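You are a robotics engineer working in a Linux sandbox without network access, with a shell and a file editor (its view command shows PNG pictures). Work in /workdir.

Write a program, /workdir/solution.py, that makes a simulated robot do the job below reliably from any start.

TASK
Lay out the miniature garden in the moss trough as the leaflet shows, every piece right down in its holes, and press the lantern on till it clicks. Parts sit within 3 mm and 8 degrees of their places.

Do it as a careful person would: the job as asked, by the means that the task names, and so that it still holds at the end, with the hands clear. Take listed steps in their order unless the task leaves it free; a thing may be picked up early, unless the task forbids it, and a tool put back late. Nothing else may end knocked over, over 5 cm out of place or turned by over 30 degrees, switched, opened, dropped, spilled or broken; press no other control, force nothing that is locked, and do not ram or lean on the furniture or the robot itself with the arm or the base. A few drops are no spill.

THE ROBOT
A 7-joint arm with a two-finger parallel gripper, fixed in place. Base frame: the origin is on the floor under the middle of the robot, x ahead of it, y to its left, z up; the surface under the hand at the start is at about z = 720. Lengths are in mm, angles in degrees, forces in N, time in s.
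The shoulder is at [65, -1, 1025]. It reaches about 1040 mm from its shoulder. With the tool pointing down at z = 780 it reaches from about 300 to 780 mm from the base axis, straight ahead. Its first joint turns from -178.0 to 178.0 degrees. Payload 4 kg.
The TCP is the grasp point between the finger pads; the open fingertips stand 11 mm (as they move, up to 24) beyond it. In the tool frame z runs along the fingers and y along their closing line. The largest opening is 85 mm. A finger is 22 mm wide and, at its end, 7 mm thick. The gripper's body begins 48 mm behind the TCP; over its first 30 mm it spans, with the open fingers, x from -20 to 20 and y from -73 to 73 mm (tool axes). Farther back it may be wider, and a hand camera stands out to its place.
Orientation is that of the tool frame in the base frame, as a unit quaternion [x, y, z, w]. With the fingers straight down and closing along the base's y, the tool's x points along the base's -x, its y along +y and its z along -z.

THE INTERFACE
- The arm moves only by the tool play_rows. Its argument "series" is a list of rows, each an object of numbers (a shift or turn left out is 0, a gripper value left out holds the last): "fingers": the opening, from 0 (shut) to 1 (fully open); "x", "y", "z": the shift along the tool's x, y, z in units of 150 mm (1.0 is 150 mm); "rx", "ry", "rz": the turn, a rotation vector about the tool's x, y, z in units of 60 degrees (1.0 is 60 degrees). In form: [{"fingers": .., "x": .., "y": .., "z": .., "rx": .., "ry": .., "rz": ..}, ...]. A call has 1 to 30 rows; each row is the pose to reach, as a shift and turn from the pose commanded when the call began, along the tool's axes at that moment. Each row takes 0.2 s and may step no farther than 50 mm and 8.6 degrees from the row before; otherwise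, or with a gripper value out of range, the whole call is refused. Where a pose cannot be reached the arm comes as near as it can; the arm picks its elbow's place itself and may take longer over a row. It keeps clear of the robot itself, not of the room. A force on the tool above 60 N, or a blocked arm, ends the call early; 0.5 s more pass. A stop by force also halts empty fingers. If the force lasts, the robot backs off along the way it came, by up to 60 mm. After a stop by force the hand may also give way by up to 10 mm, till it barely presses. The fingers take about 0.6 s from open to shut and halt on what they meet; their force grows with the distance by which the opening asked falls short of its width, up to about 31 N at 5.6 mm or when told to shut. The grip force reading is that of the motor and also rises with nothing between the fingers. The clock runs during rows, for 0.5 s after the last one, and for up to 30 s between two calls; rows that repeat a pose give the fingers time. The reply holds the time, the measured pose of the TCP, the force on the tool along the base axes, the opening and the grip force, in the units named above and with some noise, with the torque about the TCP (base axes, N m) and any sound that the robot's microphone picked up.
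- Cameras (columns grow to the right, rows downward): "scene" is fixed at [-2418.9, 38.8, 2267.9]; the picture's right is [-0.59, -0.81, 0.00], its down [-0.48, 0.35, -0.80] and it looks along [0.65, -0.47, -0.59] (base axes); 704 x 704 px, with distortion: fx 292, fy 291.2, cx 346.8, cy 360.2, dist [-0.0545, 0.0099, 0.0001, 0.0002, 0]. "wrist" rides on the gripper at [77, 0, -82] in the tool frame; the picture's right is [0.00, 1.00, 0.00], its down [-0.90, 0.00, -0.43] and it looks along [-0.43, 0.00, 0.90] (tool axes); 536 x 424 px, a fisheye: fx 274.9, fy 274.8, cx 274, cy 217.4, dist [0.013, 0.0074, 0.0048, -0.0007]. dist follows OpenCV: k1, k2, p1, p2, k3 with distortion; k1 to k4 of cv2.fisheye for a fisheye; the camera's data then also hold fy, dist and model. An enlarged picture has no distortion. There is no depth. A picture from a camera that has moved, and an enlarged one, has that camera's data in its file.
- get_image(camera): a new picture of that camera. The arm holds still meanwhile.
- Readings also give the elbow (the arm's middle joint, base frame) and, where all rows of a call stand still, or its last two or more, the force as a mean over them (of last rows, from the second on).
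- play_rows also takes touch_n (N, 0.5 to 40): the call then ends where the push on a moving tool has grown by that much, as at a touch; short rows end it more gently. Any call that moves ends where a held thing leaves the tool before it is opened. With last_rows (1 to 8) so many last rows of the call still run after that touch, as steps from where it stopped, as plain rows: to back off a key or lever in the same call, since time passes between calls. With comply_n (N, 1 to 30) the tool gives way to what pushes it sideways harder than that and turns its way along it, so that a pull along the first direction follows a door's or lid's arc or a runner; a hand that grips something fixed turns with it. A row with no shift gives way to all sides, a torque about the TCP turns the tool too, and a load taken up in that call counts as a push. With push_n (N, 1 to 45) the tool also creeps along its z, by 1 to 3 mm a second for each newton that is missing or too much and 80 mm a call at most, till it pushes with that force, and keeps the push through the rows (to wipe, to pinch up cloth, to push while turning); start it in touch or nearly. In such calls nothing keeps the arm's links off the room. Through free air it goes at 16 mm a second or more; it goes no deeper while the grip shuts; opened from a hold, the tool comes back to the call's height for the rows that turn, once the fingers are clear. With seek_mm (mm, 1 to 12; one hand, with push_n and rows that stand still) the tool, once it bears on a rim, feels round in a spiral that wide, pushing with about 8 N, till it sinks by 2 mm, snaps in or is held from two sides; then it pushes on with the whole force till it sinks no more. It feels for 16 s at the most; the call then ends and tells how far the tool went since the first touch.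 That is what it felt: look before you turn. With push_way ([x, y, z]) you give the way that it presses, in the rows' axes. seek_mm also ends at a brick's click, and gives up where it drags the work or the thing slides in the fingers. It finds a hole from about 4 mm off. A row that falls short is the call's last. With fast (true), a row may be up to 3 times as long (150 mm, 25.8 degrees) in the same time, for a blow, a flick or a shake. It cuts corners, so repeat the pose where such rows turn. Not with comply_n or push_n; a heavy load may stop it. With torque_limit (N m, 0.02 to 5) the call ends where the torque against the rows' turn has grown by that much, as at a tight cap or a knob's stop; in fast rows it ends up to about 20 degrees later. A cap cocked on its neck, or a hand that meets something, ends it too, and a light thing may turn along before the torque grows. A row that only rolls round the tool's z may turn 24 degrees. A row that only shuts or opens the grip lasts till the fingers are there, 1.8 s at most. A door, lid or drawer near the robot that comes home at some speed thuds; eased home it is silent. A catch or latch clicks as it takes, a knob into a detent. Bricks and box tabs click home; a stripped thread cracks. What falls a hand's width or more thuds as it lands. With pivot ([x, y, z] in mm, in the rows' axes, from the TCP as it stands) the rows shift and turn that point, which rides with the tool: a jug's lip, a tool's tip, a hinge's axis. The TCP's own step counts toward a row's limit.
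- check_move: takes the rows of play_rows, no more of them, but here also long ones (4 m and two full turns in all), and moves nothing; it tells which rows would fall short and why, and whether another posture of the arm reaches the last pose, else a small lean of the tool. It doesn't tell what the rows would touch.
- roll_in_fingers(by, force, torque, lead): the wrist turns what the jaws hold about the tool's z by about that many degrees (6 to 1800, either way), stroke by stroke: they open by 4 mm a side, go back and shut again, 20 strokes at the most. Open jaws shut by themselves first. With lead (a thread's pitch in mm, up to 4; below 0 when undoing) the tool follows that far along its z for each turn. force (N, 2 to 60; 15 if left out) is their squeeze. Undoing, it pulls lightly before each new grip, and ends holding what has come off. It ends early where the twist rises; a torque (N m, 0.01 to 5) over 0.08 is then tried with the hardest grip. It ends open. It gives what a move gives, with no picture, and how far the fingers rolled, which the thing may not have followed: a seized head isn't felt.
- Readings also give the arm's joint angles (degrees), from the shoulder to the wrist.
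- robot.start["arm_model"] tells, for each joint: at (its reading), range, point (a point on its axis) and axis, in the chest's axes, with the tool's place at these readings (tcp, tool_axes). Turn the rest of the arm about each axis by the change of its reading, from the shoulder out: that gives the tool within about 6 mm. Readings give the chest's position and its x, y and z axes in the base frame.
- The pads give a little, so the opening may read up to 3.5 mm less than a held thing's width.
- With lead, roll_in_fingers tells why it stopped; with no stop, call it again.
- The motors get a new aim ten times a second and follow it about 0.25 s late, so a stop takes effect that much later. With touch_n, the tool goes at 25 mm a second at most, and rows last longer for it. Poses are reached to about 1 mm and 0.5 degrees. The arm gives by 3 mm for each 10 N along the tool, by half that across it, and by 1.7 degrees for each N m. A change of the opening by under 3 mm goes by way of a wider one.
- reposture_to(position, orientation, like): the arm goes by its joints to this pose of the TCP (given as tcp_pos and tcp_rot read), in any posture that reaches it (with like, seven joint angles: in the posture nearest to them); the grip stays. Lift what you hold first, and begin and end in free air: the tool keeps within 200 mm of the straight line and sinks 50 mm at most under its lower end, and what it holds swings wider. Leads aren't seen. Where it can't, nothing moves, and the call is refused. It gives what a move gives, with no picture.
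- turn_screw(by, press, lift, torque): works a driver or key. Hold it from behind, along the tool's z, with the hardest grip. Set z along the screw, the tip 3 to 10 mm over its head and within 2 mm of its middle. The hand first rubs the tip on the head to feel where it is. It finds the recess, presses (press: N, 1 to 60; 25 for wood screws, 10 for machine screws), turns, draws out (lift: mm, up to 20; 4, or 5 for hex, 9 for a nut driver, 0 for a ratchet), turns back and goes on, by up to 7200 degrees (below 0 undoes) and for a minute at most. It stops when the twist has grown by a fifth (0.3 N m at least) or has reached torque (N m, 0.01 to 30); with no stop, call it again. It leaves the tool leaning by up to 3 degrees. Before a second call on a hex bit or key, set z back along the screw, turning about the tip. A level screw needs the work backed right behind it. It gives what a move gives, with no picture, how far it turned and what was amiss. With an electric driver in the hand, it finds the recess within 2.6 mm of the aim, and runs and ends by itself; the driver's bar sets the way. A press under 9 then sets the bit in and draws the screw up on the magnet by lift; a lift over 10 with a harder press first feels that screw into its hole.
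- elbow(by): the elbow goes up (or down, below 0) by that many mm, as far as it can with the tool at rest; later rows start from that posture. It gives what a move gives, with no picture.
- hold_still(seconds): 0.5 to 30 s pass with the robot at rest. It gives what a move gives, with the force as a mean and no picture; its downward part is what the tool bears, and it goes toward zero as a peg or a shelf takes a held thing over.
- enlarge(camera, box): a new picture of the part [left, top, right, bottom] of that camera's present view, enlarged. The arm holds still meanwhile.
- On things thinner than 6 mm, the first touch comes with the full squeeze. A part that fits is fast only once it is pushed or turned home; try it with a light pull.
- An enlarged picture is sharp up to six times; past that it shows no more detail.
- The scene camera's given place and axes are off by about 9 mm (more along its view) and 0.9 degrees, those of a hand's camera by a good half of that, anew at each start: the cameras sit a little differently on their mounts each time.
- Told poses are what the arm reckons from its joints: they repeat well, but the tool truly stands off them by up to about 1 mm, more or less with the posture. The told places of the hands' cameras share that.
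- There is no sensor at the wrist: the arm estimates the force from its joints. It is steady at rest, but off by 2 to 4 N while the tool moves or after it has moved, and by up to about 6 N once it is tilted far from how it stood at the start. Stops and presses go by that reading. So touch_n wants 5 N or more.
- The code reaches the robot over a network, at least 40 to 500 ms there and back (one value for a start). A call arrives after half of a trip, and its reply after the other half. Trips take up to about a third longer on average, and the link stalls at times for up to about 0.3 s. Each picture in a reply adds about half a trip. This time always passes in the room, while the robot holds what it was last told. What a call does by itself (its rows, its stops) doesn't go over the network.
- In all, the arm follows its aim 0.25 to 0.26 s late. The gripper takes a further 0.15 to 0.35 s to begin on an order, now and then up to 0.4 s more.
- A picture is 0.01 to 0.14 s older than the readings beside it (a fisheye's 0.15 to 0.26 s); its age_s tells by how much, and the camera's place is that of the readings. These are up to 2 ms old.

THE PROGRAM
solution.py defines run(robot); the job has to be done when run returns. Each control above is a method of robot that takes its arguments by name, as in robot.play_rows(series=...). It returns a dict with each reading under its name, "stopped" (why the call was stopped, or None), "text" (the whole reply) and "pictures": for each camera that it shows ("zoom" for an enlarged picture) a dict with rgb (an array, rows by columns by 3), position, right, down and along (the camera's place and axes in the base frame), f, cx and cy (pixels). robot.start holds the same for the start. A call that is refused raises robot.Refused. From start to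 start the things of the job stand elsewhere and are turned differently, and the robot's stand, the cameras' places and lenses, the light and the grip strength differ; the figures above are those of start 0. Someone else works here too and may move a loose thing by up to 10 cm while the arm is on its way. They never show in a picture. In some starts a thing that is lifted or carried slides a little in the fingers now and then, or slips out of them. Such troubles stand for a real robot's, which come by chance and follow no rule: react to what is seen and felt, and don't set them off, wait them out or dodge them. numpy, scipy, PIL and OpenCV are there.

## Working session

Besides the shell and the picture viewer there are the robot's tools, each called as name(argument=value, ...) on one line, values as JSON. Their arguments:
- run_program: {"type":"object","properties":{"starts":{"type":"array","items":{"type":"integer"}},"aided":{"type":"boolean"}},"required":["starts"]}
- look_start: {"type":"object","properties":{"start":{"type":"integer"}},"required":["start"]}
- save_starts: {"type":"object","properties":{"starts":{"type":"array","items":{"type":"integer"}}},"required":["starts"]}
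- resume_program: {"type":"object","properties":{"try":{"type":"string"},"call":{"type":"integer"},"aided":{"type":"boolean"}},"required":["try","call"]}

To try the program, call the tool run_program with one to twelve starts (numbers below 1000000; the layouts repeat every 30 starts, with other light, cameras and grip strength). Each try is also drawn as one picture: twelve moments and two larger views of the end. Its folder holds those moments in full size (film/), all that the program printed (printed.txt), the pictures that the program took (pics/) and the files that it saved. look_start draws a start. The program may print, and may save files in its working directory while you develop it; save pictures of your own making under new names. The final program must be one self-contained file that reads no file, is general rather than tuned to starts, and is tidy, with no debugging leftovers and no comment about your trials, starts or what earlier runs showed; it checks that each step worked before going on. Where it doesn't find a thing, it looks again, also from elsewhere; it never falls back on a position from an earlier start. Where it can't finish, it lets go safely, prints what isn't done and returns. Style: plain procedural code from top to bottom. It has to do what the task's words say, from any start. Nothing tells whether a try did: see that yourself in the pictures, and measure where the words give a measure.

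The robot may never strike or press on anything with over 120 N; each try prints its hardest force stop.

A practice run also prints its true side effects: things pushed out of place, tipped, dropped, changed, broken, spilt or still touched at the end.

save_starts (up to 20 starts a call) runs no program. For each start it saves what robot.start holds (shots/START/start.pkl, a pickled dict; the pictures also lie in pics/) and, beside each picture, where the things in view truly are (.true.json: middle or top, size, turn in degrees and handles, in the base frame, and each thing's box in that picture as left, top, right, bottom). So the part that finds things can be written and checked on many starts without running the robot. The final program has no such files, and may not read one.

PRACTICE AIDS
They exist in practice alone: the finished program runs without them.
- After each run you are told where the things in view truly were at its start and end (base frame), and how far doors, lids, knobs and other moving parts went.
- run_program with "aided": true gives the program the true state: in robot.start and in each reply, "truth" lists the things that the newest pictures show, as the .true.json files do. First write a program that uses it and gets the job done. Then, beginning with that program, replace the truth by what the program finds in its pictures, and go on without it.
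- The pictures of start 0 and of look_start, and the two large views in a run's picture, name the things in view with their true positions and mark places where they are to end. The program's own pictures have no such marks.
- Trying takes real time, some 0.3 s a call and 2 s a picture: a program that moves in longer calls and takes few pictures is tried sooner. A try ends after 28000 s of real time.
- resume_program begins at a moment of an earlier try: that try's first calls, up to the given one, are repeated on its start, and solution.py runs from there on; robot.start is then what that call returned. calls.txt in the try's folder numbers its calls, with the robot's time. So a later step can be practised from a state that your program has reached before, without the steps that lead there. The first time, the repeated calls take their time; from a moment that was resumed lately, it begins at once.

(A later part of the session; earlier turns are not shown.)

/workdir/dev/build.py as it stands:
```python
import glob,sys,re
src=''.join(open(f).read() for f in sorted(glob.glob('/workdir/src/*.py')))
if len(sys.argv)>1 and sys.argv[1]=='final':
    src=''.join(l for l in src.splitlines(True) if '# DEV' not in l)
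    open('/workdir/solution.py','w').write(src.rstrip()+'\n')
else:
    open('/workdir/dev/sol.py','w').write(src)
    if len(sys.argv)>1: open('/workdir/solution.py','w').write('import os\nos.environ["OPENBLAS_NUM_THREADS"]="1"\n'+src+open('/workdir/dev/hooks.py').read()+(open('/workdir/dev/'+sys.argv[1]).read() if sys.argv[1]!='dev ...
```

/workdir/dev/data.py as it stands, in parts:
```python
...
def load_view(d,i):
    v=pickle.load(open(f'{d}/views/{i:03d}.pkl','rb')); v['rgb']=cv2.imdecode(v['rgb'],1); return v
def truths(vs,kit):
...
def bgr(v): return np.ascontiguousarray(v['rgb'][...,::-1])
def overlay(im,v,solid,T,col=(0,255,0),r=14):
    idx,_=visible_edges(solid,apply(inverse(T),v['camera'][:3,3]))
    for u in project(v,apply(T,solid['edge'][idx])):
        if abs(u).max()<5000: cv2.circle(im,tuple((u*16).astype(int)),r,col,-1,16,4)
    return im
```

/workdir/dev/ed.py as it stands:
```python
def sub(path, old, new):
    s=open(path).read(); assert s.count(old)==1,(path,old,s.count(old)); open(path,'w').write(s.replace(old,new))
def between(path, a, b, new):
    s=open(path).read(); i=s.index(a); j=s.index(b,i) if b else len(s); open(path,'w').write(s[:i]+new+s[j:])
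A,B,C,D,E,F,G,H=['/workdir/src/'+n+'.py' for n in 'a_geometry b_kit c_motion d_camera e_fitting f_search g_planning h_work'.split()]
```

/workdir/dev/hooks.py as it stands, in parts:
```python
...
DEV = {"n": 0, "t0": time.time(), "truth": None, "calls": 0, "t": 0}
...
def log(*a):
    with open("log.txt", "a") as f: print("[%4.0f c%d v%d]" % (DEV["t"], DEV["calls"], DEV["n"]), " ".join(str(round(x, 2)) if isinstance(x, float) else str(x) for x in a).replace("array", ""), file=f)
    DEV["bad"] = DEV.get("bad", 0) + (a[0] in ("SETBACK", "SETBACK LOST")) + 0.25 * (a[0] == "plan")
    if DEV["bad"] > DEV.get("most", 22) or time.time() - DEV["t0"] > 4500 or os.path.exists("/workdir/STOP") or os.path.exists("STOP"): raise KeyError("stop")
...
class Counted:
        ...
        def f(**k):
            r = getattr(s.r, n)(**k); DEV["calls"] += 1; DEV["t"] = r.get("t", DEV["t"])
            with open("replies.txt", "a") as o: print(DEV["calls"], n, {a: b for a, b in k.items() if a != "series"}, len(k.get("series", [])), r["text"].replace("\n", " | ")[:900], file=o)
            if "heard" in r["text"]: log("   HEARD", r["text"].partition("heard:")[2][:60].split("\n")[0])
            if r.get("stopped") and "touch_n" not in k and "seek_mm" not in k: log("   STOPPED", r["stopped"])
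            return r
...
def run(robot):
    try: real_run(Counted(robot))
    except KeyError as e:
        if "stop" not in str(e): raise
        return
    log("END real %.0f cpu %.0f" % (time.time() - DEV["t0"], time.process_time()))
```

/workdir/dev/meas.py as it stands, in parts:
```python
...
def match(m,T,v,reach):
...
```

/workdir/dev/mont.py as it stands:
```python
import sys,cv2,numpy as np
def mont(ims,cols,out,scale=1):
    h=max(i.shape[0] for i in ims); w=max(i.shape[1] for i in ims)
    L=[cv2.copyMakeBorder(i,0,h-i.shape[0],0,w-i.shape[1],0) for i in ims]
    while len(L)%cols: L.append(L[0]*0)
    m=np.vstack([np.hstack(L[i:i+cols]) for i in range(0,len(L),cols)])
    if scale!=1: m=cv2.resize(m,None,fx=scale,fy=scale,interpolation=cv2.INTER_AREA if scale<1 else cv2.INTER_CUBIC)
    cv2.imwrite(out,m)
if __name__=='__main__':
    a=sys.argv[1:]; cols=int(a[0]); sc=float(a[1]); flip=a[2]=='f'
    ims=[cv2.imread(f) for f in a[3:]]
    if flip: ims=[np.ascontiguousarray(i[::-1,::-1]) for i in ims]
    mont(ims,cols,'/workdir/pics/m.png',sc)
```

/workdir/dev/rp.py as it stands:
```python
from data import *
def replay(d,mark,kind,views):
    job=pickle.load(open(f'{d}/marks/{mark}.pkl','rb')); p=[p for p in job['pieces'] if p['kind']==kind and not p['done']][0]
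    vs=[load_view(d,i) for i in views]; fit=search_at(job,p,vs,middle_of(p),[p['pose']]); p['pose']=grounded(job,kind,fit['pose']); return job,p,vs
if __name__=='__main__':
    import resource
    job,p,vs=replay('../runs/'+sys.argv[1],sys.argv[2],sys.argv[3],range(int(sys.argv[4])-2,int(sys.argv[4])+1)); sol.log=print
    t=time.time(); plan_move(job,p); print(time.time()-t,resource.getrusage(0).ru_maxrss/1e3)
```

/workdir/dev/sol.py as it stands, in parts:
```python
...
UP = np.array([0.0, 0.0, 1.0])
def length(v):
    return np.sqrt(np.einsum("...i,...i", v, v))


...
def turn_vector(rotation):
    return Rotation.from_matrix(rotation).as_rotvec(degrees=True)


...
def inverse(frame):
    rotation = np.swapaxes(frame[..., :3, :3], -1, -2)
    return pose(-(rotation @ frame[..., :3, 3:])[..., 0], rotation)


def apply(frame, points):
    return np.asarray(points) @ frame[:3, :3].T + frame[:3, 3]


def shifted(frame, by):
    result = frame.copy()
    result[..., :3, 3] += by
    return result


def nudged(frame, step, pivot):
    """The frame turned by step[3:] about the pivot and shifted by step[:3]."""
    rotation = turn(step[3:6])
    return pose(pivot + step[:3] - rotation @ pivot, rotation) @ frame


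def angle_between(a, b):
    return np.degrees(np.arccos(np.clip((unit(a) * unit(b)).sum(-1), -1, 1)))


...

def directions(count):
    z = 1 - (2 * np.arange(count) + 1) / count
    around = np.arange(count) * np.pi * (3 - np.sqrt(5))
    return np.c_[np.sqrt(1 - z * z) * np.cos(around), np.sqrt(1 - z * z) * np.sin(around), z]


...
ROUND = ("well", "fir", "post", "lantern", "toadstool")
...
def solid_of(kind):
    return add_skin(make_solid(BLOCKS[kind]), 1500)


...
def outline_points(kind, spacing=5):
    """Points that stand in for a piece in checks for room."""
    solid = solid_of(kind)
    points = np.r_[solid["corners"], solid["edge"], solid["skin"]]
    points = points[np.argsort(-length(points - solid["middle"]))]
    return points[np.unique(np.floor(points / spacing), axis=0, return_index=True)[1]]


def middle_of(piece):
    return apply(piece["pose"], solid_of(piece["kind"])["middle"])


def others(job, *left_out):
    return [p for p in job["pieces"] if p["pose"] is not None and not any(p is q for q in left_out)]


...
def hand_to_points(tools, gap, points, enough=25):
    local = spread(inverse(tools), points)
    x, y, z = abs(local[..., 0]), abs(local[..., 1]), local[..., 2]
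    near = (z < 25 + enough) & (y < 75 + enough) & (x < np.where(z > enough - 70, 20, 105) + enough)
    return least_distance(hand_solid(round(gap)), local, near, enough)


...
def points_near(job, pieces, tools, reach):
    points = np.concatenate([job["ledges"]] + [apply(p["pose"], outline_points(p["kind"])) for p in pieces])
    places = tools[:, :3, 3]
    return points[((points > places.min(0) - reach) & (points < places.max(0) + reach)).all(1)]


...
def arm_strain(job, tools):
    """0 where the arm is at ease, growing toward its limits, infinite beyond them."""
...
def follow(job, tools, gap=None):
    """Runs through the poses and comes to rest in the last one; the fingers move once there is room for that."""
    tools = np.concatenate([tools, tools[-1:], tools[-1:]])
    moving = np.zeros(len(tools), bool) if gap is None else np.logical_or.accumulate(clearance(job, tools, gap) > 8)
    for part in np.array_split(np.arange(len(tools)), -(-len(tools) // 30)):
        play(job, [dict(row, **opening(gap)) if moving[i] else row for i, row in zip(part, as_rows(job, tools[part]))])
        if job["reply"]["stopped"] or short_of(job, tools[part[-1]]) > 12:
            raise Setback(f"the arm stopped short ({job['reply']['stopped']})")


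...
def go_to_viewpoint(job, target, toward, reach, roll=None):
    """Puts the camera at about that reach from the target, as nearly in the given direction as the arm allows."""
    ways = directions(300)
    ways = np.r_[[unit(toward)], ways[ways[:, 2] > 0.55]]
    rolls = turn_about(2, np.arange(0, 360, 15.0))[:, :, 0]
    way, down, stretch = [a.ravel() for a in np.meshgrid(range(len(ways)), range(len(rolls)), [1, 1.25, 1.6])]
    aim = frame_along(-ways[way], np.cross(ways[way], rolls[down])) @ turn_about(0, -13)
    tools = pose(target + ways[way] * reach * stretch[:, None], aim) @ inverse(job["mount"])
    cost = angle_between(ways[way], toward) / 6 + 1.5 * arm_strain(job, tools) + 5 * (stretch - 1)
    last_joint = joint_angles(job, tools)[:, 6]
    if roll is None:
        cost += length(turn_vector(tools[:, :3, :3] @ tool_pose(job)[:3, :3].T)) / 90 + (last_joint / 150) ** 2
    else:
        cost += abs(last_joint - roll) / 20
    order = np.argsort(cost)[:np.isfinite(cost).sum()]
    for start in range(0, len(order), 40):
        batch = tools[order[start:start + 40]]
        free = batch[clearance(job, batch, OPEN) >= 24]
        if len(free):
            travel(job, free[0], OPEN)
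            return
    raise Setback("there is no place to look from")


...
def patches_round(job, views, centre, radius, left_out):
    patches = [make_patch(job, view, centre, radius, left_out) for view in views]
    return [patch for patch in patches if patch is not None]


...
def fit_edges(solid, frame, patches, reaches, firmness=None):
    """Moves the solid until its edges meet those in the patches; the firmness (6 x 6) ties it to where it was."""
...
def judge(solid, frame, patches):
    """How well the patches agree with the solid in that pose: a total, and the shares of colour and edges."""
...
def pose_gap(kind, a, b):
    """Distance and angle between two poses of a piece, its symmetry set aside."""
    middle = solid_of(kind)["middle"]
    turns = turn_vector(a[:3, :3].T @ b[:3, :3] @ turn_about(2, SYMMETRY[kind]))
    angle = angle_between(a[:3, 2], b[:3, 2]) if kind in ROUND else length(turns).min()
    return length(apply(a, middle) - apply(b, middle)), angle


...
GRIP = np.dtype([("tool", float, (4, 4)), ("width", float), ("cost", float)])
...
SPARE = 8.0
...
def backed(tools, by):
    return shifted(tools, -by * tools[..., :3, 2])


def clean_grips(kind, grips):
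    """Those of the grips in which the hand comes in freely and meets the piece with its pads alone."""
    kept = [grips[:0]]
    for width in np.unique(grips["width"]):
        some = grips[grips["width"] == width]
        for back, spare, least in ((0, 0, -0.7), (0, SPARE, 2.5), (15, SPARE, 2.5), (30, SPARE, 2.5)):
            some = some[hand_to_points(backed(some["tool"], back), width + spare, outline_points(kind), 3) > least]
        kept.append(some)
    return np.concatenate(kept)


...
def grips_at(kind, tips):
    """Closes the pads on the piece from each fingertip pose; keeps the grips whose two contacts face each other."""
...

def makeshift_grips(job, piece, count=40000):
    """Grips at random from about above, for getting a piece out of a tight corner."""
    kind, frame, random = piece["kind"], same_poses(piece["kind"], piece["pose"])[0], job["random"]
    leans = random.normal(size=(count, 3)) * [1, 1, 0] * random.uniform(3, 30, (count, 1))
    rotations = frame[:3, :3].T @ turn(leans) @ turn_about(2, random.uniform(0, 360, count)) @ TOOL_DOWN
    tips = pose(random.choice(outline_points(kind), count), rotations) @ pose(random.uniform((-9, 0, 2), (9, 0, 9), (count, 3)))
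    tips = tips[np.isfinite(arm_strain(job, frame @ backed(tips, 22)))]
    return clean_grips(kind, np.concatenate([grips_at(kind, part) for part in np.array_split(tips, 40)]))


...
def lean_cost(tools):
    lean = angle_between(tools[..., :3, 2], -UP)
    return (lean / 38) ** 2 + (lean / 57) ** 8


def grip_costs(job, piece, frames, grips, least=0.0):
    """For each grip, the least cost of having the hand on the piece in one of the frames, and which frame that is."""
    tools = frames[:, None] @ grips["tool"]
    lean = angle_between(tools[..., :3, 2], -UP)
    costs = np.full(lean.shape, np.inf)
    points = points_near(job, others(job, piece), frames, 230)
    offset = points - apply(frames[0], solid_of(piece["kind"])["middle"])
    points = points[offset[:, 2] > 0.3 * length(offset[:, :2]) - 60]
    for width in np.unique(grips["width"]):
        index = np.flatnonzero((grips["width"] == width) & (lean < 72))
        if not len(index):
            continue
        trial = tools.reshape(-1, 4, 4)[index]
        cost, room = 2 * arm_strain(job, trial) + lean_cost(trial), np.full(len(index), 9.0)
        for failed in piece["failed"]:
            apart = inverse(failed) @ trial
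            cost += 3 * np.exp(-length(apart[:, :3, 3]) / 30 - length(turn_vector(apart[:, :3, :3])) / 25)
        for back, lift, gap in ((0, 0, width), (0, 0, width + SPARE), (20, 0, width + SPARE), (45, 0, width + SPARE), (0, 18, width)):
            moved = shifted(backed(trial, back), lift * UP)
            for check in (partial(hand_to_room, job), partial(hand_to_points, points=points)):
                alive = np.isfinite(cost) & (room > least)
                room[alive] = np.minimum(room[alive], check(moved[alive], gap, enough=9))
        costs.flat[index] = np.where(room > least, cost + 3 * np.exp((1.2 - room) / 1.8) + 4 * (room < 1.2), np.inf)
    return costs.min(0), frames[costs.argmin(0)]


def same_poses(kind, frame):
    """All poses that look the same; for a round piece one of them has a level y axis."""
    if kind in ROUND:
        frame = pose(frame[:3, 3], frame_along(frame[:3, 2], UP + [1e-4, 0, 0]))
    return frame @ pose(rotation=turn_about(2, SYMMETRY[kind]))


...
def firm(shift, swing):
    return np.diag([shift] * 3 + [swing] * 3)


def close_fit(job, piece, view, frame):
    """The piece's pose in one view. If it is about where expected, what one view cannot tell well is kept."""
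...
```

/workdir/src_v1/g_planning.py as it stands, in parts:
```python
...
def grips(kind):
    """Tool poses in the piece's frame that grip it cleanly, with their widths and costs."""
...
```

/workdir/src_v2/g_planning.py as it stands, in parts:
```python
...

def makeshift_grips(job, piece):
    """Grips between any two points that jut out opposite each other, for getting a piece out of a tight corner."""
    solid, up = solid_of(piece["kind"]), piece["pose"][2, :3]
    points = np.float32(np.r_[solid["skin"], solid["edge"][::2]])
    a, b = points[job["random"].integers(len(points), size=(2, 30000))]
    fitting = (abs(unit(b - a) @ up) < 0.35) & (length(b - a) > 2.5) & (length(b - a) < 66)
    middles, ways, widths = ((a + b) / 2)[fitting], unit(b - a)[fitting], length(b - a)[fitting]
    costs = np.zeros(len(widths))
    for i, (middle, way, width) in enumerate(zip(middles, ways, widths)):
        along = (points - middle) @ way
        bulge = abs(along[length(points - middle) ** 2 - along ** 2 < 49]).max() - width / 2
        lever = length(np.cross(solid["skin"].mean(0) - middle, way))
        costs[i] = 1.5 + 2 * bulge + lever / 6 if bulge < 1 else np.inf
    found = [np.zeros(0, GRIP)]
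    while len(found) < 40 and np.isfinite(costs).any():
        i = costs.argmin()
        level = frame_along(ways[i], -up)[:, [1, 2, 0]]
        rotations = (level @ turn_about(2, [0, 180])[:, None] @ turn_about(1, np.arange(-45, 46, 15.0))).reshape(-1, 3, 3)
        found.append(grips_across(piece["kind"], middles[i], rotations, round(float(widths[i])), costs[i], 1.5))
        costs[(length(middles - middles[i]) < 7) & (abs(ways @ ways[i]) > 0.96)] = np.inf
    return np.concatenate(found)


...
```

```bash
cd /workdir/dev; python3 - <<'E'
from ed import *
between(G,'def grip_costs(','def same_poses(','''def room_for_grip(job, tools, width, points, least):
    """How much room the hand has to come in, close and lift; the count ends where it is less than the least."""
    room = np.full(len(tools), 9.0)
    for back, lift, spare in ((0, 0, 0), (0, 0, SPARE), (20, 0, SPARE), (45, 0, SPARE), (0, 18, 0)):
        moved = shifted(backed(tools, back), lift * UP)
        for check in (partial(hand_to_room, job), partial(hand_to_points, points=points)):
            alive = room > least
            room[alive] = np.minimum(room[alive], check(moved[alive], width + spare, enough=9))
    return room


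def grip_costs(job, piece, frames, grips, least=0.0):
    """For each grip, the least cost of having the hand on the piece in one of the frames, and which frame that is."""
    tools = frames[:, None] @ grips["tool"]
    upright = angle_between(tools[..., :3, 2], -UP) < 72
    costs = np.full(upright.shape, np.inf)
    points = points_near(job, others(job, piece), frames, 230)
    offset = points - apply(frames[0], solid_of(piece["kind"])["middle"])
    points = points[offset[:, 2] > 0.3 * length(offset[:, :2]) - 60]
    for width in np.unique(grips["width"]):
        for index in batches(np.flatnonzero((grips["width"] == width) & upright), 400):
            trial = tools.reshape(-1, 4, 4)[index]
            room = room_for_grip(job, trial, width, points, least)
            cost = 2 * arm_strain(job, trial) + lean_cost(trial) + 3 * np.exp((1.2 - room) / 1.8) + 4 * (room < 1.2)
            for failed in piece["failed"]:
                apart = inverse(failed) @ trial
                cost += 3 * np.exp(-length(apart[:, :3, 3]) / 30 - length(turn_vector(apart[:, :3, :3])) / 25)
            costs.flat[index] = np.where(room > least, cost, np.inf)
    return costs.min(0), frames[costs.argmin(0)]


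''')
sub(A,'''def directions(count):''','''def batches(items, most):
    """The items in equal parts of at most that many."""
    return np.array_split(items, -(-len(items) // most)) if len(items) else []


def directions(count):''')
sub(C,'np.array_split(np.arange(len(tools)), -(-len(tools) // 30))','batches(np.arange(len(tools)), 30)')
sub(D,'''    for start in range(0, len(order), 40):
        batch = tools[order[start:start + 40]]
''','''    for batch in batches(tools[order], 40):
''')
sub(G,'''        some = grips[grips["width"] == width]
        for back, spare, least in ((0, 0, -0.7), (0, SPARE, 2.5), (15, SPARE, 2.5), (30, SPARE, 2.5)):
            some = some[hand_to_points(backed(some["tool"], back), width + spare, outline_points(kind), 3) > least]
        kept.append(some)
''','''        for some in batches(grips[grips["width"] == width], 1000):
            for back, spare, least in ((0, 0, -0.7), (0, SPARE, 2.5), (15, SPARE, 2.5), (30, SPARE, 2.5)):
                some = some[hand_to_points(backed(some["tool"], back), width + spare, outline_points(kind), 3) > least]
            kept.append(some)
''')
sub(G,'def makeshift_grips(job, piece, count=40000):','def makeshift_grips(job, piece):')
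sub(G,'''    leans = random.normal''','''    count = 6000 if kind in ROUND else 40000
    leans = random.normal''')
sub(G,'np.concatenate([grips_at(kind, part) for part in np.array_split(tips, 40)])','np.concatenate([np.zeros(0, GRIP)] + [grips_at(kind, some) for some in batches(tips, 500)])')
sub('hooks.py','''log("END real %.0f cpu %.0f" % (time.time() - DEV["t0"], time.process_time()))''','''log("END real %.0f cpu %.0f rss %.0f" % (time.time() - DEV["t0"], time.process_time(), __import__("resource").getrusage(0).ru_maxrss / 1e3))''')
E
python3 build.py; python3 rp.py 014_start10 498 toadstool 129; cd ..; for s in 8 2 4 18 21 10; do echo "=== $s"; grep -h "SETBACK\|untangle True\|ANYHOW\|seek\|SLID\|HEARD  thud\|MAKESHIFT\|GARDEN\|STOPPED\|END\|aside" runs/014_start$s/log.txt | sed 's/stopped in row 8: //; s/; the commanded.*//' | cut -c1-190; grep -c untangle runs/014_start$s/log.txt; done
```

```text
plan toadstool tilt 157 total 19.2 pick 3.1 own 2.0 leave 3.9 stop 10.3 w 24 lean 37 -> 47 [249.   5. 747.] tilt 73 short 0
5.603866338729858 167.916
=== 8
[ 164 c116 v36]    SLID [ 3.7 10.2] [-0.5  2.9 -2.3] 0.85 0.67
[ 189 c122 v37]    seek [-1.3 -0.  15.3] [-2.0, -0.5, 6.4] None
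[ 214 c130 v39]    seek [-0.6 -0.2 15. ] [-6.0, -4.5, 8.7] None
[ 240 c138 v41]    seek [ 2.3  0.  16.5] [-3.2, -3.3, 8.9] None
[ 242 c139 v41] SETBACK cottage it does not go into its holes
[ 242 c139 v41]   aside tilt 0 total 2.3 pick 0.0 own 0.0 leave 1.3 stop 1.0 w 50 lean 52 -> 39 [-270.  -13.  765.] tilt 90 short 0
[ 251 c143 v42]    SLID [4.2 9.8] [ 0.2 -3.   3. ] 0.29 0.65
[ 317 c179 v48] untangle True True [57.9, 51.2, 15.5, 92.6, -108.4, -21.6, -115.4] [[ 19.  61.   0.  38. -21.  81.  58.]]
[ 778 c470 v126] SETBACK bridge there is no room to grip it
[ 799 c481 v129] SETBACK bridge there is no room to grip it
[1302 c809 v218] plan seat tilt 84 total 28.3 pick 0.9 own 9.1 leave 0.9 stop 17.4 w 12 lean 31 -> 31 [257.  18. 749.] tilt 83 short 0 MAKESHIFT inf
[1620 c994 v262] END real 1798 cpu 102
4
=== 2
[ 388 c260 v71] untangle True True [25.0, 57.5, 31.7, 76.7, -48.3, 38.1, -175.3] [[  36.   46.   -0.  109. -164.   27.  171.]]
[ 427 c272 v73]    seek [ 1.6 -1.5 10.1] [1.5, 2.5, 7.2] None
[ 429 c274 v74]    SLID [2.  7.7] [-1.5  0.1 -1.3] 0.55 0.82
[ 453 c280 v75]    seek [ 0.7 -2.2  9.7] [3.0, 0.2, 8.0] None
[ 842 c527 v137] plan seat tilt 68 total 66.3 pick 3.4 own 10.1 leave 2.6 stop 50.2 w 26 lean 39 -> 39 [-277.  -64.  749.] tilt 68 short 0 MAKESHIFT inf
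[ 862 c538 v139]    SLID [0.7 7.6] [-0.2 -0.4  0.5] 0.17 0.64
[1201 c738 v187] END real 1434 cpu 61
2
=== 4
[ 433 c271 v73] untangle True False [-10.0, 73.5, -30.4, 23.9, 28.6, 115.5, -1.4] [[-12.  42.   0.  68.  -5.  81.  14.]]
[ 999 c581 v144] SETBACK seat it is not where it was
[1313 c770 v192] END real 1432 cpu 70
4
=== 18
[ 402 c251 v70] plan canopy tilt 74 total 18.5 pick 0.5 own 6.6 leave 0.8 stop 10.6 w 29 lean 16 -> 28 [294. -19. 747.] tilt 75 short 0 MAKESHIFT inf
[ 421 c262 v72]    SLID [ 6.3 11.3] [-4.3 -2.1  4. ] 0.70 0.73
[ 490 c293 v78]    seek [ 2.1 -1.   9.6] [3.6, 0.3, 4.9] None
[ 492 c295 v79]    SLID [3.7 6.5] [ 1.4 -1.4 -3.1] 0.57 0.70
[ 494 c297 v80]    SLID [3.5 8.2] [-3.1  0.8 -1.6] 0.58 0.73
[ 624 c363 v94] SETBACK bridge the arm stopped short (None)
[1178 c666 v166]    seek [ 2.5 -0.9  4. ] [2.3, 0.4, 0.9] it sank and bears again, or is held from two sides
[1302 c736 v184] END real 1472 cpu 69
2
=== 21
[ 610 c370 v104] SETBACK bridge it is not where it was
[ 922 c542 v145]    SLID [2.5 2.8] [ 1.6 -1.  -1.7] 0.46 0.79
[ 988 c580 v154]    SLID [2.6 1.1] [ 2.  -1.2 -1.1] 0.02 0.76
[1030 c605 v161] plan seat tilt 130 total 25.0 pick 1.7 own 3.4 leave 1.6 stop 18.2 w 40 lean 17 -> 42 [-272.  -67.  749.] tilt 83 short 0 MAKESHIFT 27.5
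[1372 c793 v205] END real 1439 cpu 74
1
=== 10
[ 385 c257 v70] untangle True True [15.5, 46.8, -25.0, 63.0, 18.8, 73.7, -11.5] [[ 13.  83.  -0.   0.  -9. 104. -50.]]
[ 405 c269 v72]    SLID [6.1 0.2] [0.6 0.3 6.1] 0.65 0.75
3
```

```bash
cd /workdir; cat > dev/R <<'E'
#!/bin/bash
# usage: R rundir fromcall tocall
awk -v a=$2 -v b=$3 '{match($0,/ c[0-9]+ /); c=substr($0,RSTART+2,RLENGTH-3)+0} c>=a&&c<=b' /workdir/runs/$1/log.txt | grep -v "CHECK\|elbow\|  now" | sed 's/stopped in row 8: //; s/; the commanded.*//; s/[(),]//g; s/  */ /g' | cut -c1-${W:-170}
E
chmod +x dev/R; dev/R 014_start8 100 215
```

```text
[ 142 c106 v34] inspect cottage True 0.68 0.70 at [-440. -61. 752.] tilt 16 err [-0.6 -0.1 0.2] true tilt 16
[ 142 c106 v34] plan cottage tilt 16 total 7.9 pick 1.0 own 0.5 leave 1.2 stop 5.2 w 51 lean 21 -> 38 [-215. 85. 730.] tilt 0 short 0
[ 151 c109 v35] close loose 0.79 0.62 tight 0.81 0.59 [ 0.9 -2.5 -2.3] [5.6 2.1 3.9] [-0.4 0.1 -0.4] [0.6 2.3 0.1]
[ 157 c112 v35] grip 50.0 50.8 42.0 [-2.3 -2.5 4.2]
[ 164 c116 v36] close loose 0.85 0.67 tight 0.88 0.61 [-0.5 2.9 -2.3] [-5.4 -7.6 -4.2] [ 0.4 -0.1 0.2] [ 0.1 -2.4 -0.3]
[ 164 c116 v36] in hand at [-212. 83. 796.] tilt 10 err [ 2.9 -3. 1.2] true tilt 0
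[ 164 c116 v36] SLID [ 3.7 10.2] [-0.5 2.9 -2.3] 0.85 0.67
[ 164 c116 v36] target [-0.2 0.7 -0.1] 0.3 0.75 65
[ 166 c118 v37] close loose 0.89 0.64 tight 0.89 0.62 [-1.1 -0.6 -0.9] [ 0.8 -3.6 0.9] [-0. 0.1 0. ] [-0. -0.2 -0.3]
[ 166 c118 v37] in hand at [-215. 86. 775.] tilt 0 err [ 3.3 -3.6 0.5] true tilt 11
[ 166 c118 v37] target [0. 0. 0.] 0.0 0.3 62
[ 169 c120 v37] lower [-0.6 -0.5 15.3] [-1.7 -2.1 2.7] True False
[ 171 c121 v37] lower [-0.7 -1.3 15.2] [-3.4 -3.0 3.1] True False
[ 189 c122 v37] seek [-1.3 -0. 15.3] [-2.0 -0.5 6.4] None
[ 190 c124 v38] close loose 0.89 0.64 tight 0.88 0.60 [-1.1 -1.3 -1. ] [ 1.8 -3.6 2.2] [-0. 0.1 0. ] [-0.1 0. -0.2]
[ 190 c124 v38] searched in hand 0.91 0.64
[ 190 c124 v38] in hand at [-214. 84. 789.] tilt 0 err [ 2.8 -2.9 0.2] true tilt 11
[ 190 c124 v38] target [1.6 2. 0.1] -0.23 0.39 37
[ 192 c126 v39] close loose 0.90 0.63 tight 0.89 0.62 [-0.8 -1.8 -1.1] [ 2.7 -3.3 2.9] [0. 0. 0.] [-0.1 0.1 0. ]
[ 192 c126 v39] in hand at [-213. 88. 775.] tilt 0 err [ 3.3 -2.8 0.4] true tilt 11
[ 192 c126 v39] target [0. 0. 0.] 0.0 0.3 0
[ 195 c128 v39] lower [-0. -0.3 15.3] [-3.0 -1.4 2.1] True False
[ 197 c129 v39] lower [ 0.1 -0.9 15.2] [-2.5 -1.8 3.1] True False
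[ 214 c130 v39] seek [-0.6 -0.2 15. ] [-6.0 -4.5 8.7] None
[ 216 c132 v40] close loose 0.89 0.64 tight 0.88 0.60 [-1.2 -1.2 -1.2] [ 1.8 -4.1 1.9] [0. 0. 0.] [-0.1 0.1 -0. ]
[ 216 c132 v40] searched in hand 0.91 0.64
[ 216 c132 v40] in hand at [-217. 84. 788.] tilt 5 err [ 1.5 -4.7 0.9] true tilt 11
[ 216 c132 v40] target [-1.4 2.3 0. ] -0.15 0.4 63
[ 218 c134 v41] close loose 0.89 0.66 tight 0.89 0.61 [ 0.6 0.4 -2. ] [-3.4 -1.4 -0.5] [-0. 0.1 -0. ] [-0.1 -0.2 -0.2]
[ 218 c134 v41] in hand at [-216. 86. 776.] tilt 3 err [ 2.1 -6. 1.8] true tilt 14
[ 218 c134 v41] target [-0.1 0.1 0. ] 0.03 0.57 0
[ 221 c136 v41] lower [-0.6 -0.1 17.5] [-2.3 -2.2 1.6] True False
[ 223 c137 v41] lower [-0.4 -0.4 17.4] [-2.8 -2.8 3.5] True False
[ 240 c138 v41] seek [ 2.3 0. 16.5] [-3.2 -3.3 8.9] None
[ 242 c139 v41] SETBACK cottage it does not go into its holes
[ 242 c139 v41] aside tilt 0 total 2.3 pick 0.0 own 0.0 leave 1.3 stop 1.0 w 50 lean 52 -> 39 [-270. -13. 765.] tilt 90 short 0
[ 251 c143 v42] close loose 0.29 0.65 tight 0.28 0.49 [ 0.2 -3. 3. ] [7.8 3.7 4.6] [0.1 0.3 0. ] [ 0.9 -0.3 -0.1]
[ 251 c143 v42] in hand at [-267. -38. 784.] tilt 86 err [-0. -0.9 3.8] true tilt 76
[ 251 c143 v42] SLID [4.2 9.8] [ 0.2 -3. 3. ] 0.29 0.65
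[ 254 c145 v42] lower [0.2 1.1 8.1] [-1.8 -2.3 3.0] True False
[ 273 c157 v45] inspect cottage True 0.85 0.74 at [-270. -41. 764.] tilt 90 err [-0.3 -0.6 -0.6] true tilt 90
[ 273 c157 v45] plan cottage tilt 90 total 9.9 pick 2.4 own 0.0 leave 2.3 stop 5.2 w 51 lean 45 -> 45 [-215. 85. 730.] tilt 0 short 0
[ 285 c161 v46] close loose 0.93 0.75 tight 0.93 0.75 [-0.1 0.4 0.4] [-0.1 -0. -0. ] [0. 0.4 0.2] [-0. 0.1 0. ]
[ 292 c164 v46] grip 50.0 50.8 42.1 [-2.9 -2.8 2.1]
[ 302 c169 v47] close loose 0.48 0.78 tight 0.48 0.77 [-0.4 -0.1 -0.5] [-0.1 -2.2 -0.2] [-0.1 -0.1 -0.1] [-0.1 -0.8 -0.2]
[ 302 c169 v47] in hand at [-215. 85. 793.] tilt 1 err [-0.3 0.4 -0.2] true tilt 0
[ 302 c169 v47] target [-0.1 0.5 0.3] 0.16 0.72 119
[ 304 c171 v48] close loose 0.52 0.78 tight 0.53 0.77 [-0.2 0. -0.4] [-0.2 -1.2 -0.2] [-0.1 -0. -0.1] [-0. -0.5 -0.2]
[ 304 c171 v48] in hand at [-215. 86. 776.] tilt 1 err [0.2 0.5 0.6] true tilt 1
[ 304 c171 v48] target [ 0.7 -0.8 0.9] 0.84 0.75 108
[ 307 c173 v48] lower [ 0.5 0.4 13. ] [-2.2 -1.9 1.5] True False
[ 310 c174 v48] lower [0.6 0.9 0.1] [0.5 -2.2 6.3] False False
[ 317 c177 v48] untangle False False [57.9 51.2 15.5 92.6 -108.4 -21.6 -115.4] [[ 19. 61. 0. 38. -21. 81. 58.]]
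[ 317 c179 v48] untangle True True [57.9 51.2 15.5 92.6 -108.4 -21.6 -115.4] [[ 19. 61. 0. 38. -21. 81. 58.]]
[ 348 c191 v51] inspect cottage True 0.83 0.72 at [-214. 85. 757.] tilt 0 err [-0.1 -0.7 -0.1] true tilt 0
[ 348 c191 v51] plan cottage tilt 0 total 0.2 pick 0.1 own 0.0 leave 0.1 stop 0.0 w 41 lean 8 -> 8 final short 0
[ 359 c195 v52] close loose 0.90 0.73 tight 0.90 0.73 [ 0.4 -0.6 -0.3] [-0.3 0.2 -0.1] [ 0.3 -0.5 -0.1] [-0.5 0.1 -0.2]
[ 365 c198 v52] grip 40.0 40.6 41.7 [-1.8 -1.0 0.9]
[ 375 c203 v53] close loose 0.73 0.73 tight 0.73 0.73 [ 0.2 -0.1 0.5] [-0.2 -0.2 -0.1] [ 0.2 -0.1 0.4] [-0.2 -0.2 -0.1]
[ 375 c203 v53] in hand at [-90. 46. 811.] tilt 1 err [-0.3 -0.5 0.2] true tilt 0
[ 375 c203 v53] target [0.3 0.1 0.1] 0.04 0.82 301
[ 377 c205 v54] close loose 0.76 0.72 tight 0.76 0.72 [ 0. -0. 0.1] [0. 0.1 0. ] [0.1 0. 0. ] [-0. 0.1 0. ]
[ 377 c205 v54] in hand at [-90. 46. 793.] tilt 0 err [-0.5 -0.3 0.4] true tilt 0
[ 377 c205 v54] target [0.2 0.1 0. ] -0.02 0.82 228
[ 382 c207 v54] lower [0.4 0.3 0.5] [-1.7 -0.7 4.5] False False
```

```bash
cd /workdir/dev; cat > sv.py <<'E'
from data import *
d='../runs/'+sys.argv[1]; ims=[]
for i in map(int,sys.argv[3:]):
    v=load_view(d,i); k=sys.argv[2]; p=v['held'] or [p for p in v['pieces'] if p['kind']==k and not p['done']][0]
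    job=pickle.load(open(sorted(glob.glob(d+'/marks/*'))[0],'rb')); job['pieces']=v['pieces']
    im=bgr(v); overlay(im,v,solid_of(k),p['pose']); f=close_fit(job,p,v,p['pose']); overlay(im,v,solid_of(k),f['pose'],(255,0,255)); ims.append(im); print(i,f['colour'],f['edges'],f['area'],pose_gap(k,f['pose'],p['pose']))
mont(ims,min(len(ims),3),'/tmp/a.png')
E
python3 sv.py 014_start8 cottage 35 36
```

```text
35 0.8082875352284046 0.5924932996159904 2761.0 (np.float64(0.5595155514735379), np.float64(2.3905998551966894))
36 0.849302468543242 0.6654249152151985 3174.0 (np.float64(3.6976860071917943), np.float64(10.238606908842737))
```

View /tmp/a.png

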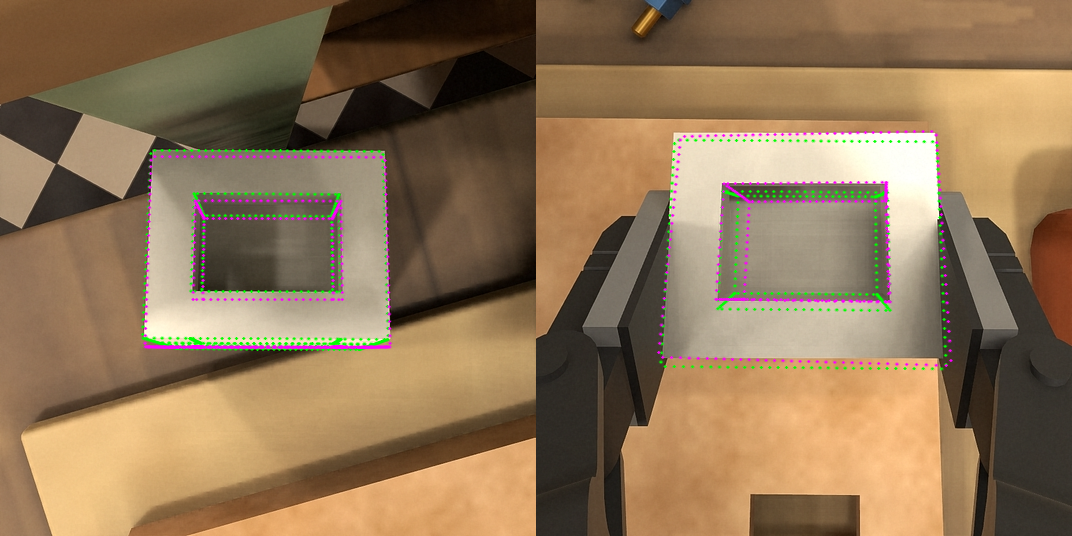

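```bash
cd /workdir/dev; cat > ih.py <<'E'
from data import *
import re
def cases():
    if os.path.exists('ih.pkl'): return pickle.load(open('ih.pkl','rb'))
    out=[]
    for d in sorted(glob.glob('../runs/01[34]_*')):
        job=pickle.load(open(sorted(glob.glob(d+'/marks/*'))[0],'rb')); first=False
        for l in open(d+'/log.txt'):
            if '] plan' in l: mk='MAKESHIFT' in l
            if ' grip ' in l and 'room' not in l: first=True
            if 'in hand at' in l and first:
                first=False; i=int(re.search(r' v(\d+)\]',l)[1]); v=load_view(d,i); p=v['held']; job['pieces']=v['pieces']; s=solid_of(p['kind'])
                T=[t for t in truths([v],v['kit']) if t['kind']==p['kind'] and length(t['c']-middle_of(p))<20]
                if T: out.append(dict(n=d[8:]+' %d'%i,kind=p['kind'],pose=p['pose'],tool=v['tool'],t=T[0],mk=mk,patches=patches_round(job,[v],middle_of(p),s['radius']+18,p)))
    pickle.dump(out,open('ih.pkl','wb')); return out
def F(c,*w): R=np.kron(np.eye(2),c['tool'][:3,:3]); return R@np.diag(w)@R.T
def J(c,f,*st):
    s=solid_of(c['kind'])
    for r,w in st: f=fit_edges(s,f,c['patches'],r,w)
    return judge(s,f,c['patches'])
def old(c,f):
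    l=J(c,f,((6,4,2.5,1.5,1),firm(.1,.02))); t=J(c,f,((2.5,1.5,1,.7),firm(4,.3))); return t if t['edges']>l['edges']-.04 else l
def new(c,f,m=(0,.03,.04,.08)):
    fits=[J(c,f,((2.5,1.5,1,.7),firm(4,.3))),J(c,f,((6,4,2.5,1.5,1,.7),F(c,.1,4,.1,1,1,1))),J(c,f,((6,4,2.5,1.5,1,.7),F(c,.1,4,.1,1,.02,1))),J(c,f,((6,4,2.5,1.5,1),firm(.1,.02)))]
    return fits[np.argmax([x['edges']-k for x,k in zip(fits,m)])]
def new2(c,f,m=(0,.03,.04,.08)):
    fits=[J(c,f,((2.5,1.5,1,.7),F(c,4,4,4,1,.3,1))),J(c,f,((6,4,2.5,1.5,1,.7),F(c,.2,20,.2,3,3,3))),J(c,f,((6,4,2.5,1.5,1,.7),F(c,.2,20,.2,3,.03,3))),J(c,f,((6,4,2.5,1.5,1),firm(.1,.02)))]
    return fits[np.argmax([x['edges']-k for x,k in zip(fits,m)])]
if __name__=='__main__':
  C=[c for c in cases() if not c['mk']]; print(len(C))
  for name in sys.argv[1:]:
    for pert in (0,1):
        E=[]; r=np.random.default_rng(1)
        for c in C:
            s=solid_of(c['kind']); R=c['tool'][:3,:3]; f=nudged(c['pose'],pert*np.r_[R@[r.uniform(-4,4),0,r.uniform(-6,2)],R[:,1]*r.uniform(-8,8)*(r.random()<.5)],c['tool'][:3,3]+15*R[:,2])
            g=globals()[name](c,f)['pose']; e=apply(g,s['middle'])-c['t']['c']; E.append((length(e[:2]),abs(e[2]),abs(angle_between(g[:3,2],UP)-c['t']['tilt'])))
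        E=np.array(E); print(name,pert,E.mean(0),np.percentile(E,90,axis=0),(E>[2,2.5,4]).sum(0),[(c['n'][2:].replace('start',''),c['kind'],*e.round(1).tolist()) for c,e in zip(C,E) if e[0]>2.3 or e[2]>5][:9 if not pert else 0],flush=True)
E
python3 ih.py old; (python3 ih.py new > o1 & python3 ih.py new2 > o2; wait; cat o1 o2)
```

```text
211
old 0 [0.76 0.6  0.6 ] [1.36 1.26 1.09] [10  2  1] [('3_14 74', 'well', 2.3, 0.1, 1.3), ('4_10 72', 'canopy', 4.3, 0.9, 1.1), ('4_21 63', 'well', 2.6, 0.2, 1.2), ('4_21 145', 'toadstool', 3.0, 0.7, 0.9), ('4_21 154', 'toadstool', 2.6, 0.2, 0.4), ('4_21 186', 'fence', 2.3, 1.3, 3.3), ('4_21 195', 'fence', 3.0, 0.4, 0.3), ('4_8 36', 'cottage', 4.2, 1.2, 10.5)]
old 1 [1.51 1.69 2.06] [3.39 4.32 5.73] [49 46 37] []
211
new 0 [0.75 0.61 0.57] [1.37 1.21 0.95] [9 2 1] [('4_10 72', 'canopy', 4.2, 0.9, 0.4), ('4_21 63', 'well', 2.6, 0.2, 1.2), ('4_21 145', 'toadstool', 3.0, 0.7, 0.9), ('4_21 154', 'toadstool', 2.6, 0.2, 0.4), ('4_21 195', 'fence', 2.5, 1.3, 0.3), ('4_8 36', 'cottage', 3.0, 1.3, 7.7)]
new 1 [1.44 1.6  1.61] [3.28 4.16 4.56] [48 44 27] []
211
new2 0 [0.74 0.58 0.6 ] [1.22 1.2  0.99] [12  1  1] [('4_10 72', 'canopy', 5.3, 2.0, 0.8), ('4_21 63', 'well', 2.8, 0.2, 0.0), ('4_21 145', 'toadstool', 3.0, 0.7, 0.9), ('4_21 154', 'toadstool', 2.6, 0.2, 0.4), ('4_21 186', 'fence', 2.3, 1.3, 3.3), ('4_21 195', 'fence', 2.5, 1.0, 0.3), ('4_8 36', 'cottage', 2.9, 1.2, 7.6)]
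new2 1 [1.45 1.63 1.6 ] [3.28 4.14 4.57] [52 49 26] []
```

```bash
cd /workdir/dev; cat > ih2.py <<'E'
from ih import *
def v3(c,f,m=(0,.015,.03,.08)): return new(c,f,m)
def v4(c,f,m=(0,.015,.03,.1)):
    R=(6,4,2.5,1.5,1,.7,.7)
    a=J(c,f,((2.5,1.5,1,.7),firm(4,.3))); b=J(c,f,(R,F(c,.03,2,.03,2,2,2)))
    fits=[a,b,J(c,b['pose'],(R[1:],F(c,.05,4,.05,1,.01,1))),J(c,b['pose'],(R,firm(.1,.02)))]
    return fits[np.argmax([x['edges']-k for x,k in zip(fits,m)])]
def v5(c,f,m=(0,.025,.035,.1)):
    R=(6,4,2.5,1.5,1,.7,.7); fits=[]
    for rr,w in ((R[2:],firm(4,.3)),(R,F(c,.03,2,.03,2,2,2)),(R,F(c,.05,4,.05,1,.01,1)),(R,firm(.1,.02))):
        fits.append(J(c,f,(rr,w))); best=fits[np.argmax([x['edges']-k for x,k in zip(fits,m)])]
        if len(fits)>1: f=best['pose']
    return best
C=[c for c in cases() if not c['mk']]
for name in sys.argv[1:]:
    for pert in (0,1):
        E=[]; r=np.random.default_rng(1)
        for c in C:
            s=solid_of(c['kind']); R=c['tool'][:3,:3]; f=nudged(c['pose'],pert*np.r_[R@[r.uniform(-4,4),0,r.uniform(-6,2)],R[:,1]*r.uniform(-8,8)*(r.random()<.5)],c['tool'][:3,3]+15*R[:,2])
            g=globals()[name](c,f)['pose']; e=apply(g,s['middle'])-c['t']['c']; ec=e@c['patches'][0]['camera'][:3,:3]; E.append((length(e[:2]),length(ec[:2]),abs(ec[2]),abs(angle_between(g[:3,2],UP)-c['t']['tilt']),ec[2]))
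        E=np.array(E); K=np.array([c['kind'] for c in C]); print(name,pert,E.mean(0),(E[:,:4]>[2,2,2.5,4]).sum(0),[E[i].round(1) for i,c in enumerate(C) if c['n']=='014_start8 36'],flush=True)
        if pert and name=='v4':
            for k in set(K): print('   ',k,(K==k).sum(),E[K==k].mean(0))
E
(python3 ih2.py old v4 > o1 & python3 ih2.py v3 v5 > o2; wait; cat o1 o2)
```

```text
old 0 [0.76 0.74 0.64 0.6  0.11] [10  9  2  1] [array([ 4.2,  4.2,  1.1, 10.5, -1.1])]
old 1 [ 1.51  1.34  1.82  2.06 -0.94] [49 39 53 37] [array([ 1.7,  1.6,  1.2,  2.8, -1.2])]
v4 0 [0.86 0.71 0.9  0.54 0.21] [11  8 11  0] [array([0.4, 0.4, 0.1, 0.3, 0.1])]
v4 1 [ 1.46  1.16  1.96  1.44 -0.68] [50 28 54 25] [array([ 1.7,  1.6,  1.2,  2.8, -1.2])]
    chimney 31 [1.63 1.44 2.06 2.22 0.11]
    fir 13 [1.58 1.32 1.27 0.54 1.01]
    fence 33 [ 1.91  1.29  3.23  1.86 -3.12]
    bridge 16 [ 2.    0.73  3.01  1.66 -0.3 ]
    cottage 14 [ 0.84  1.05  1.    1.22 -0.86]
    post 12 [ 1.37  0.78  2.32  1.13 -0.58]
    toadstool 23 [ 1.31  0.94  2.24  1.29 -2.19]
    roof 13 [ 1.15  0.91  1.91  1.23 -0.11]
    well 13 [ 1.15  1.18  1.29  0.82 -0.14]
    canopy 16 [1.84 1.73 0.84 1.21 0.39]
    lantern 12 [1.19 1.5  1.5  2.04 0.39]
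    seat 15 [0.61 0.61 0.78 0.66 0.6 ]
v3 0 [0.77 0.71 0.69 0.58 0.15] [9 8 2 1] [array([ 3. ,  3. ,  1.1,  7.7, -1.1])]
v3 1 [ 1.42  1.16  1.76  1.58 -0.91] [47 31 55 26] [array([ 1.7,  1.6,  1.2,  2.8, -1.2])]
v5 0 [0.84 0.72 0.83 0.56 0.18] [11  8 11  1] [array([0.7, 0.7, 0.2, 2.5, 0.2])]
v5 1 [ 1.49  1.12  1.91  1.36 -0.65] [47 26 51 20] [array([ 1.7,  1.6,  1.3,  2.8, -1.3])]
```

```bash
cd /workdir; ls; wc -l src/*.py; ls runs | tail -20; cat dev/build.py
```

```text
dev
pics
runs
shots
solution.py
src
src_v1
src_v2
start0
survey.py
survey.txt
survey2.py
  219 src/a_geometry.py
  210 src/b_kit.py
  366 src/c_motion.py
  178 src/d_camera.py
  164 src/e_fitting.py
  285 src/f_search.py
  232 src/g_planning.py
  311 src/h_work.py
 1965 total
010_start5
010_start6
010_start7
010_start8
010_start9
011_start4
012_start5
012_start6
013_start11
013_start13
013_start14
013_start15
013_start16
013_start3
014_start10
014_start18
014_start2
014_start21
014_start4
014_start8
import glob,sys,re
src=''.join(open(f).read() for f in sorted(glob.glob('/workdir/src/*.py')))
if len(sys.argv)>1 and sys.argv[1]=='final':
    src=''.join(l for l in src.splitlines(True) if '# DEV' not in l)
    open('/workdir/solution.py','w').write(src.rstrip()+'\n')
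else:
    open('/workdir/dev/sol.py','w').write(src)
    if len(sys.argv)>1: open('/workdir/solution.py','w').write('import os\nos.environ["OPENBLAS_NUM_THREADS"]="1"\n'+src+open('/workdir/dev/hooks.py').read()+(open('/workdir/dev/'+sys.argv[1]).read() if sys.argv[1]!='dev' else ''))
```

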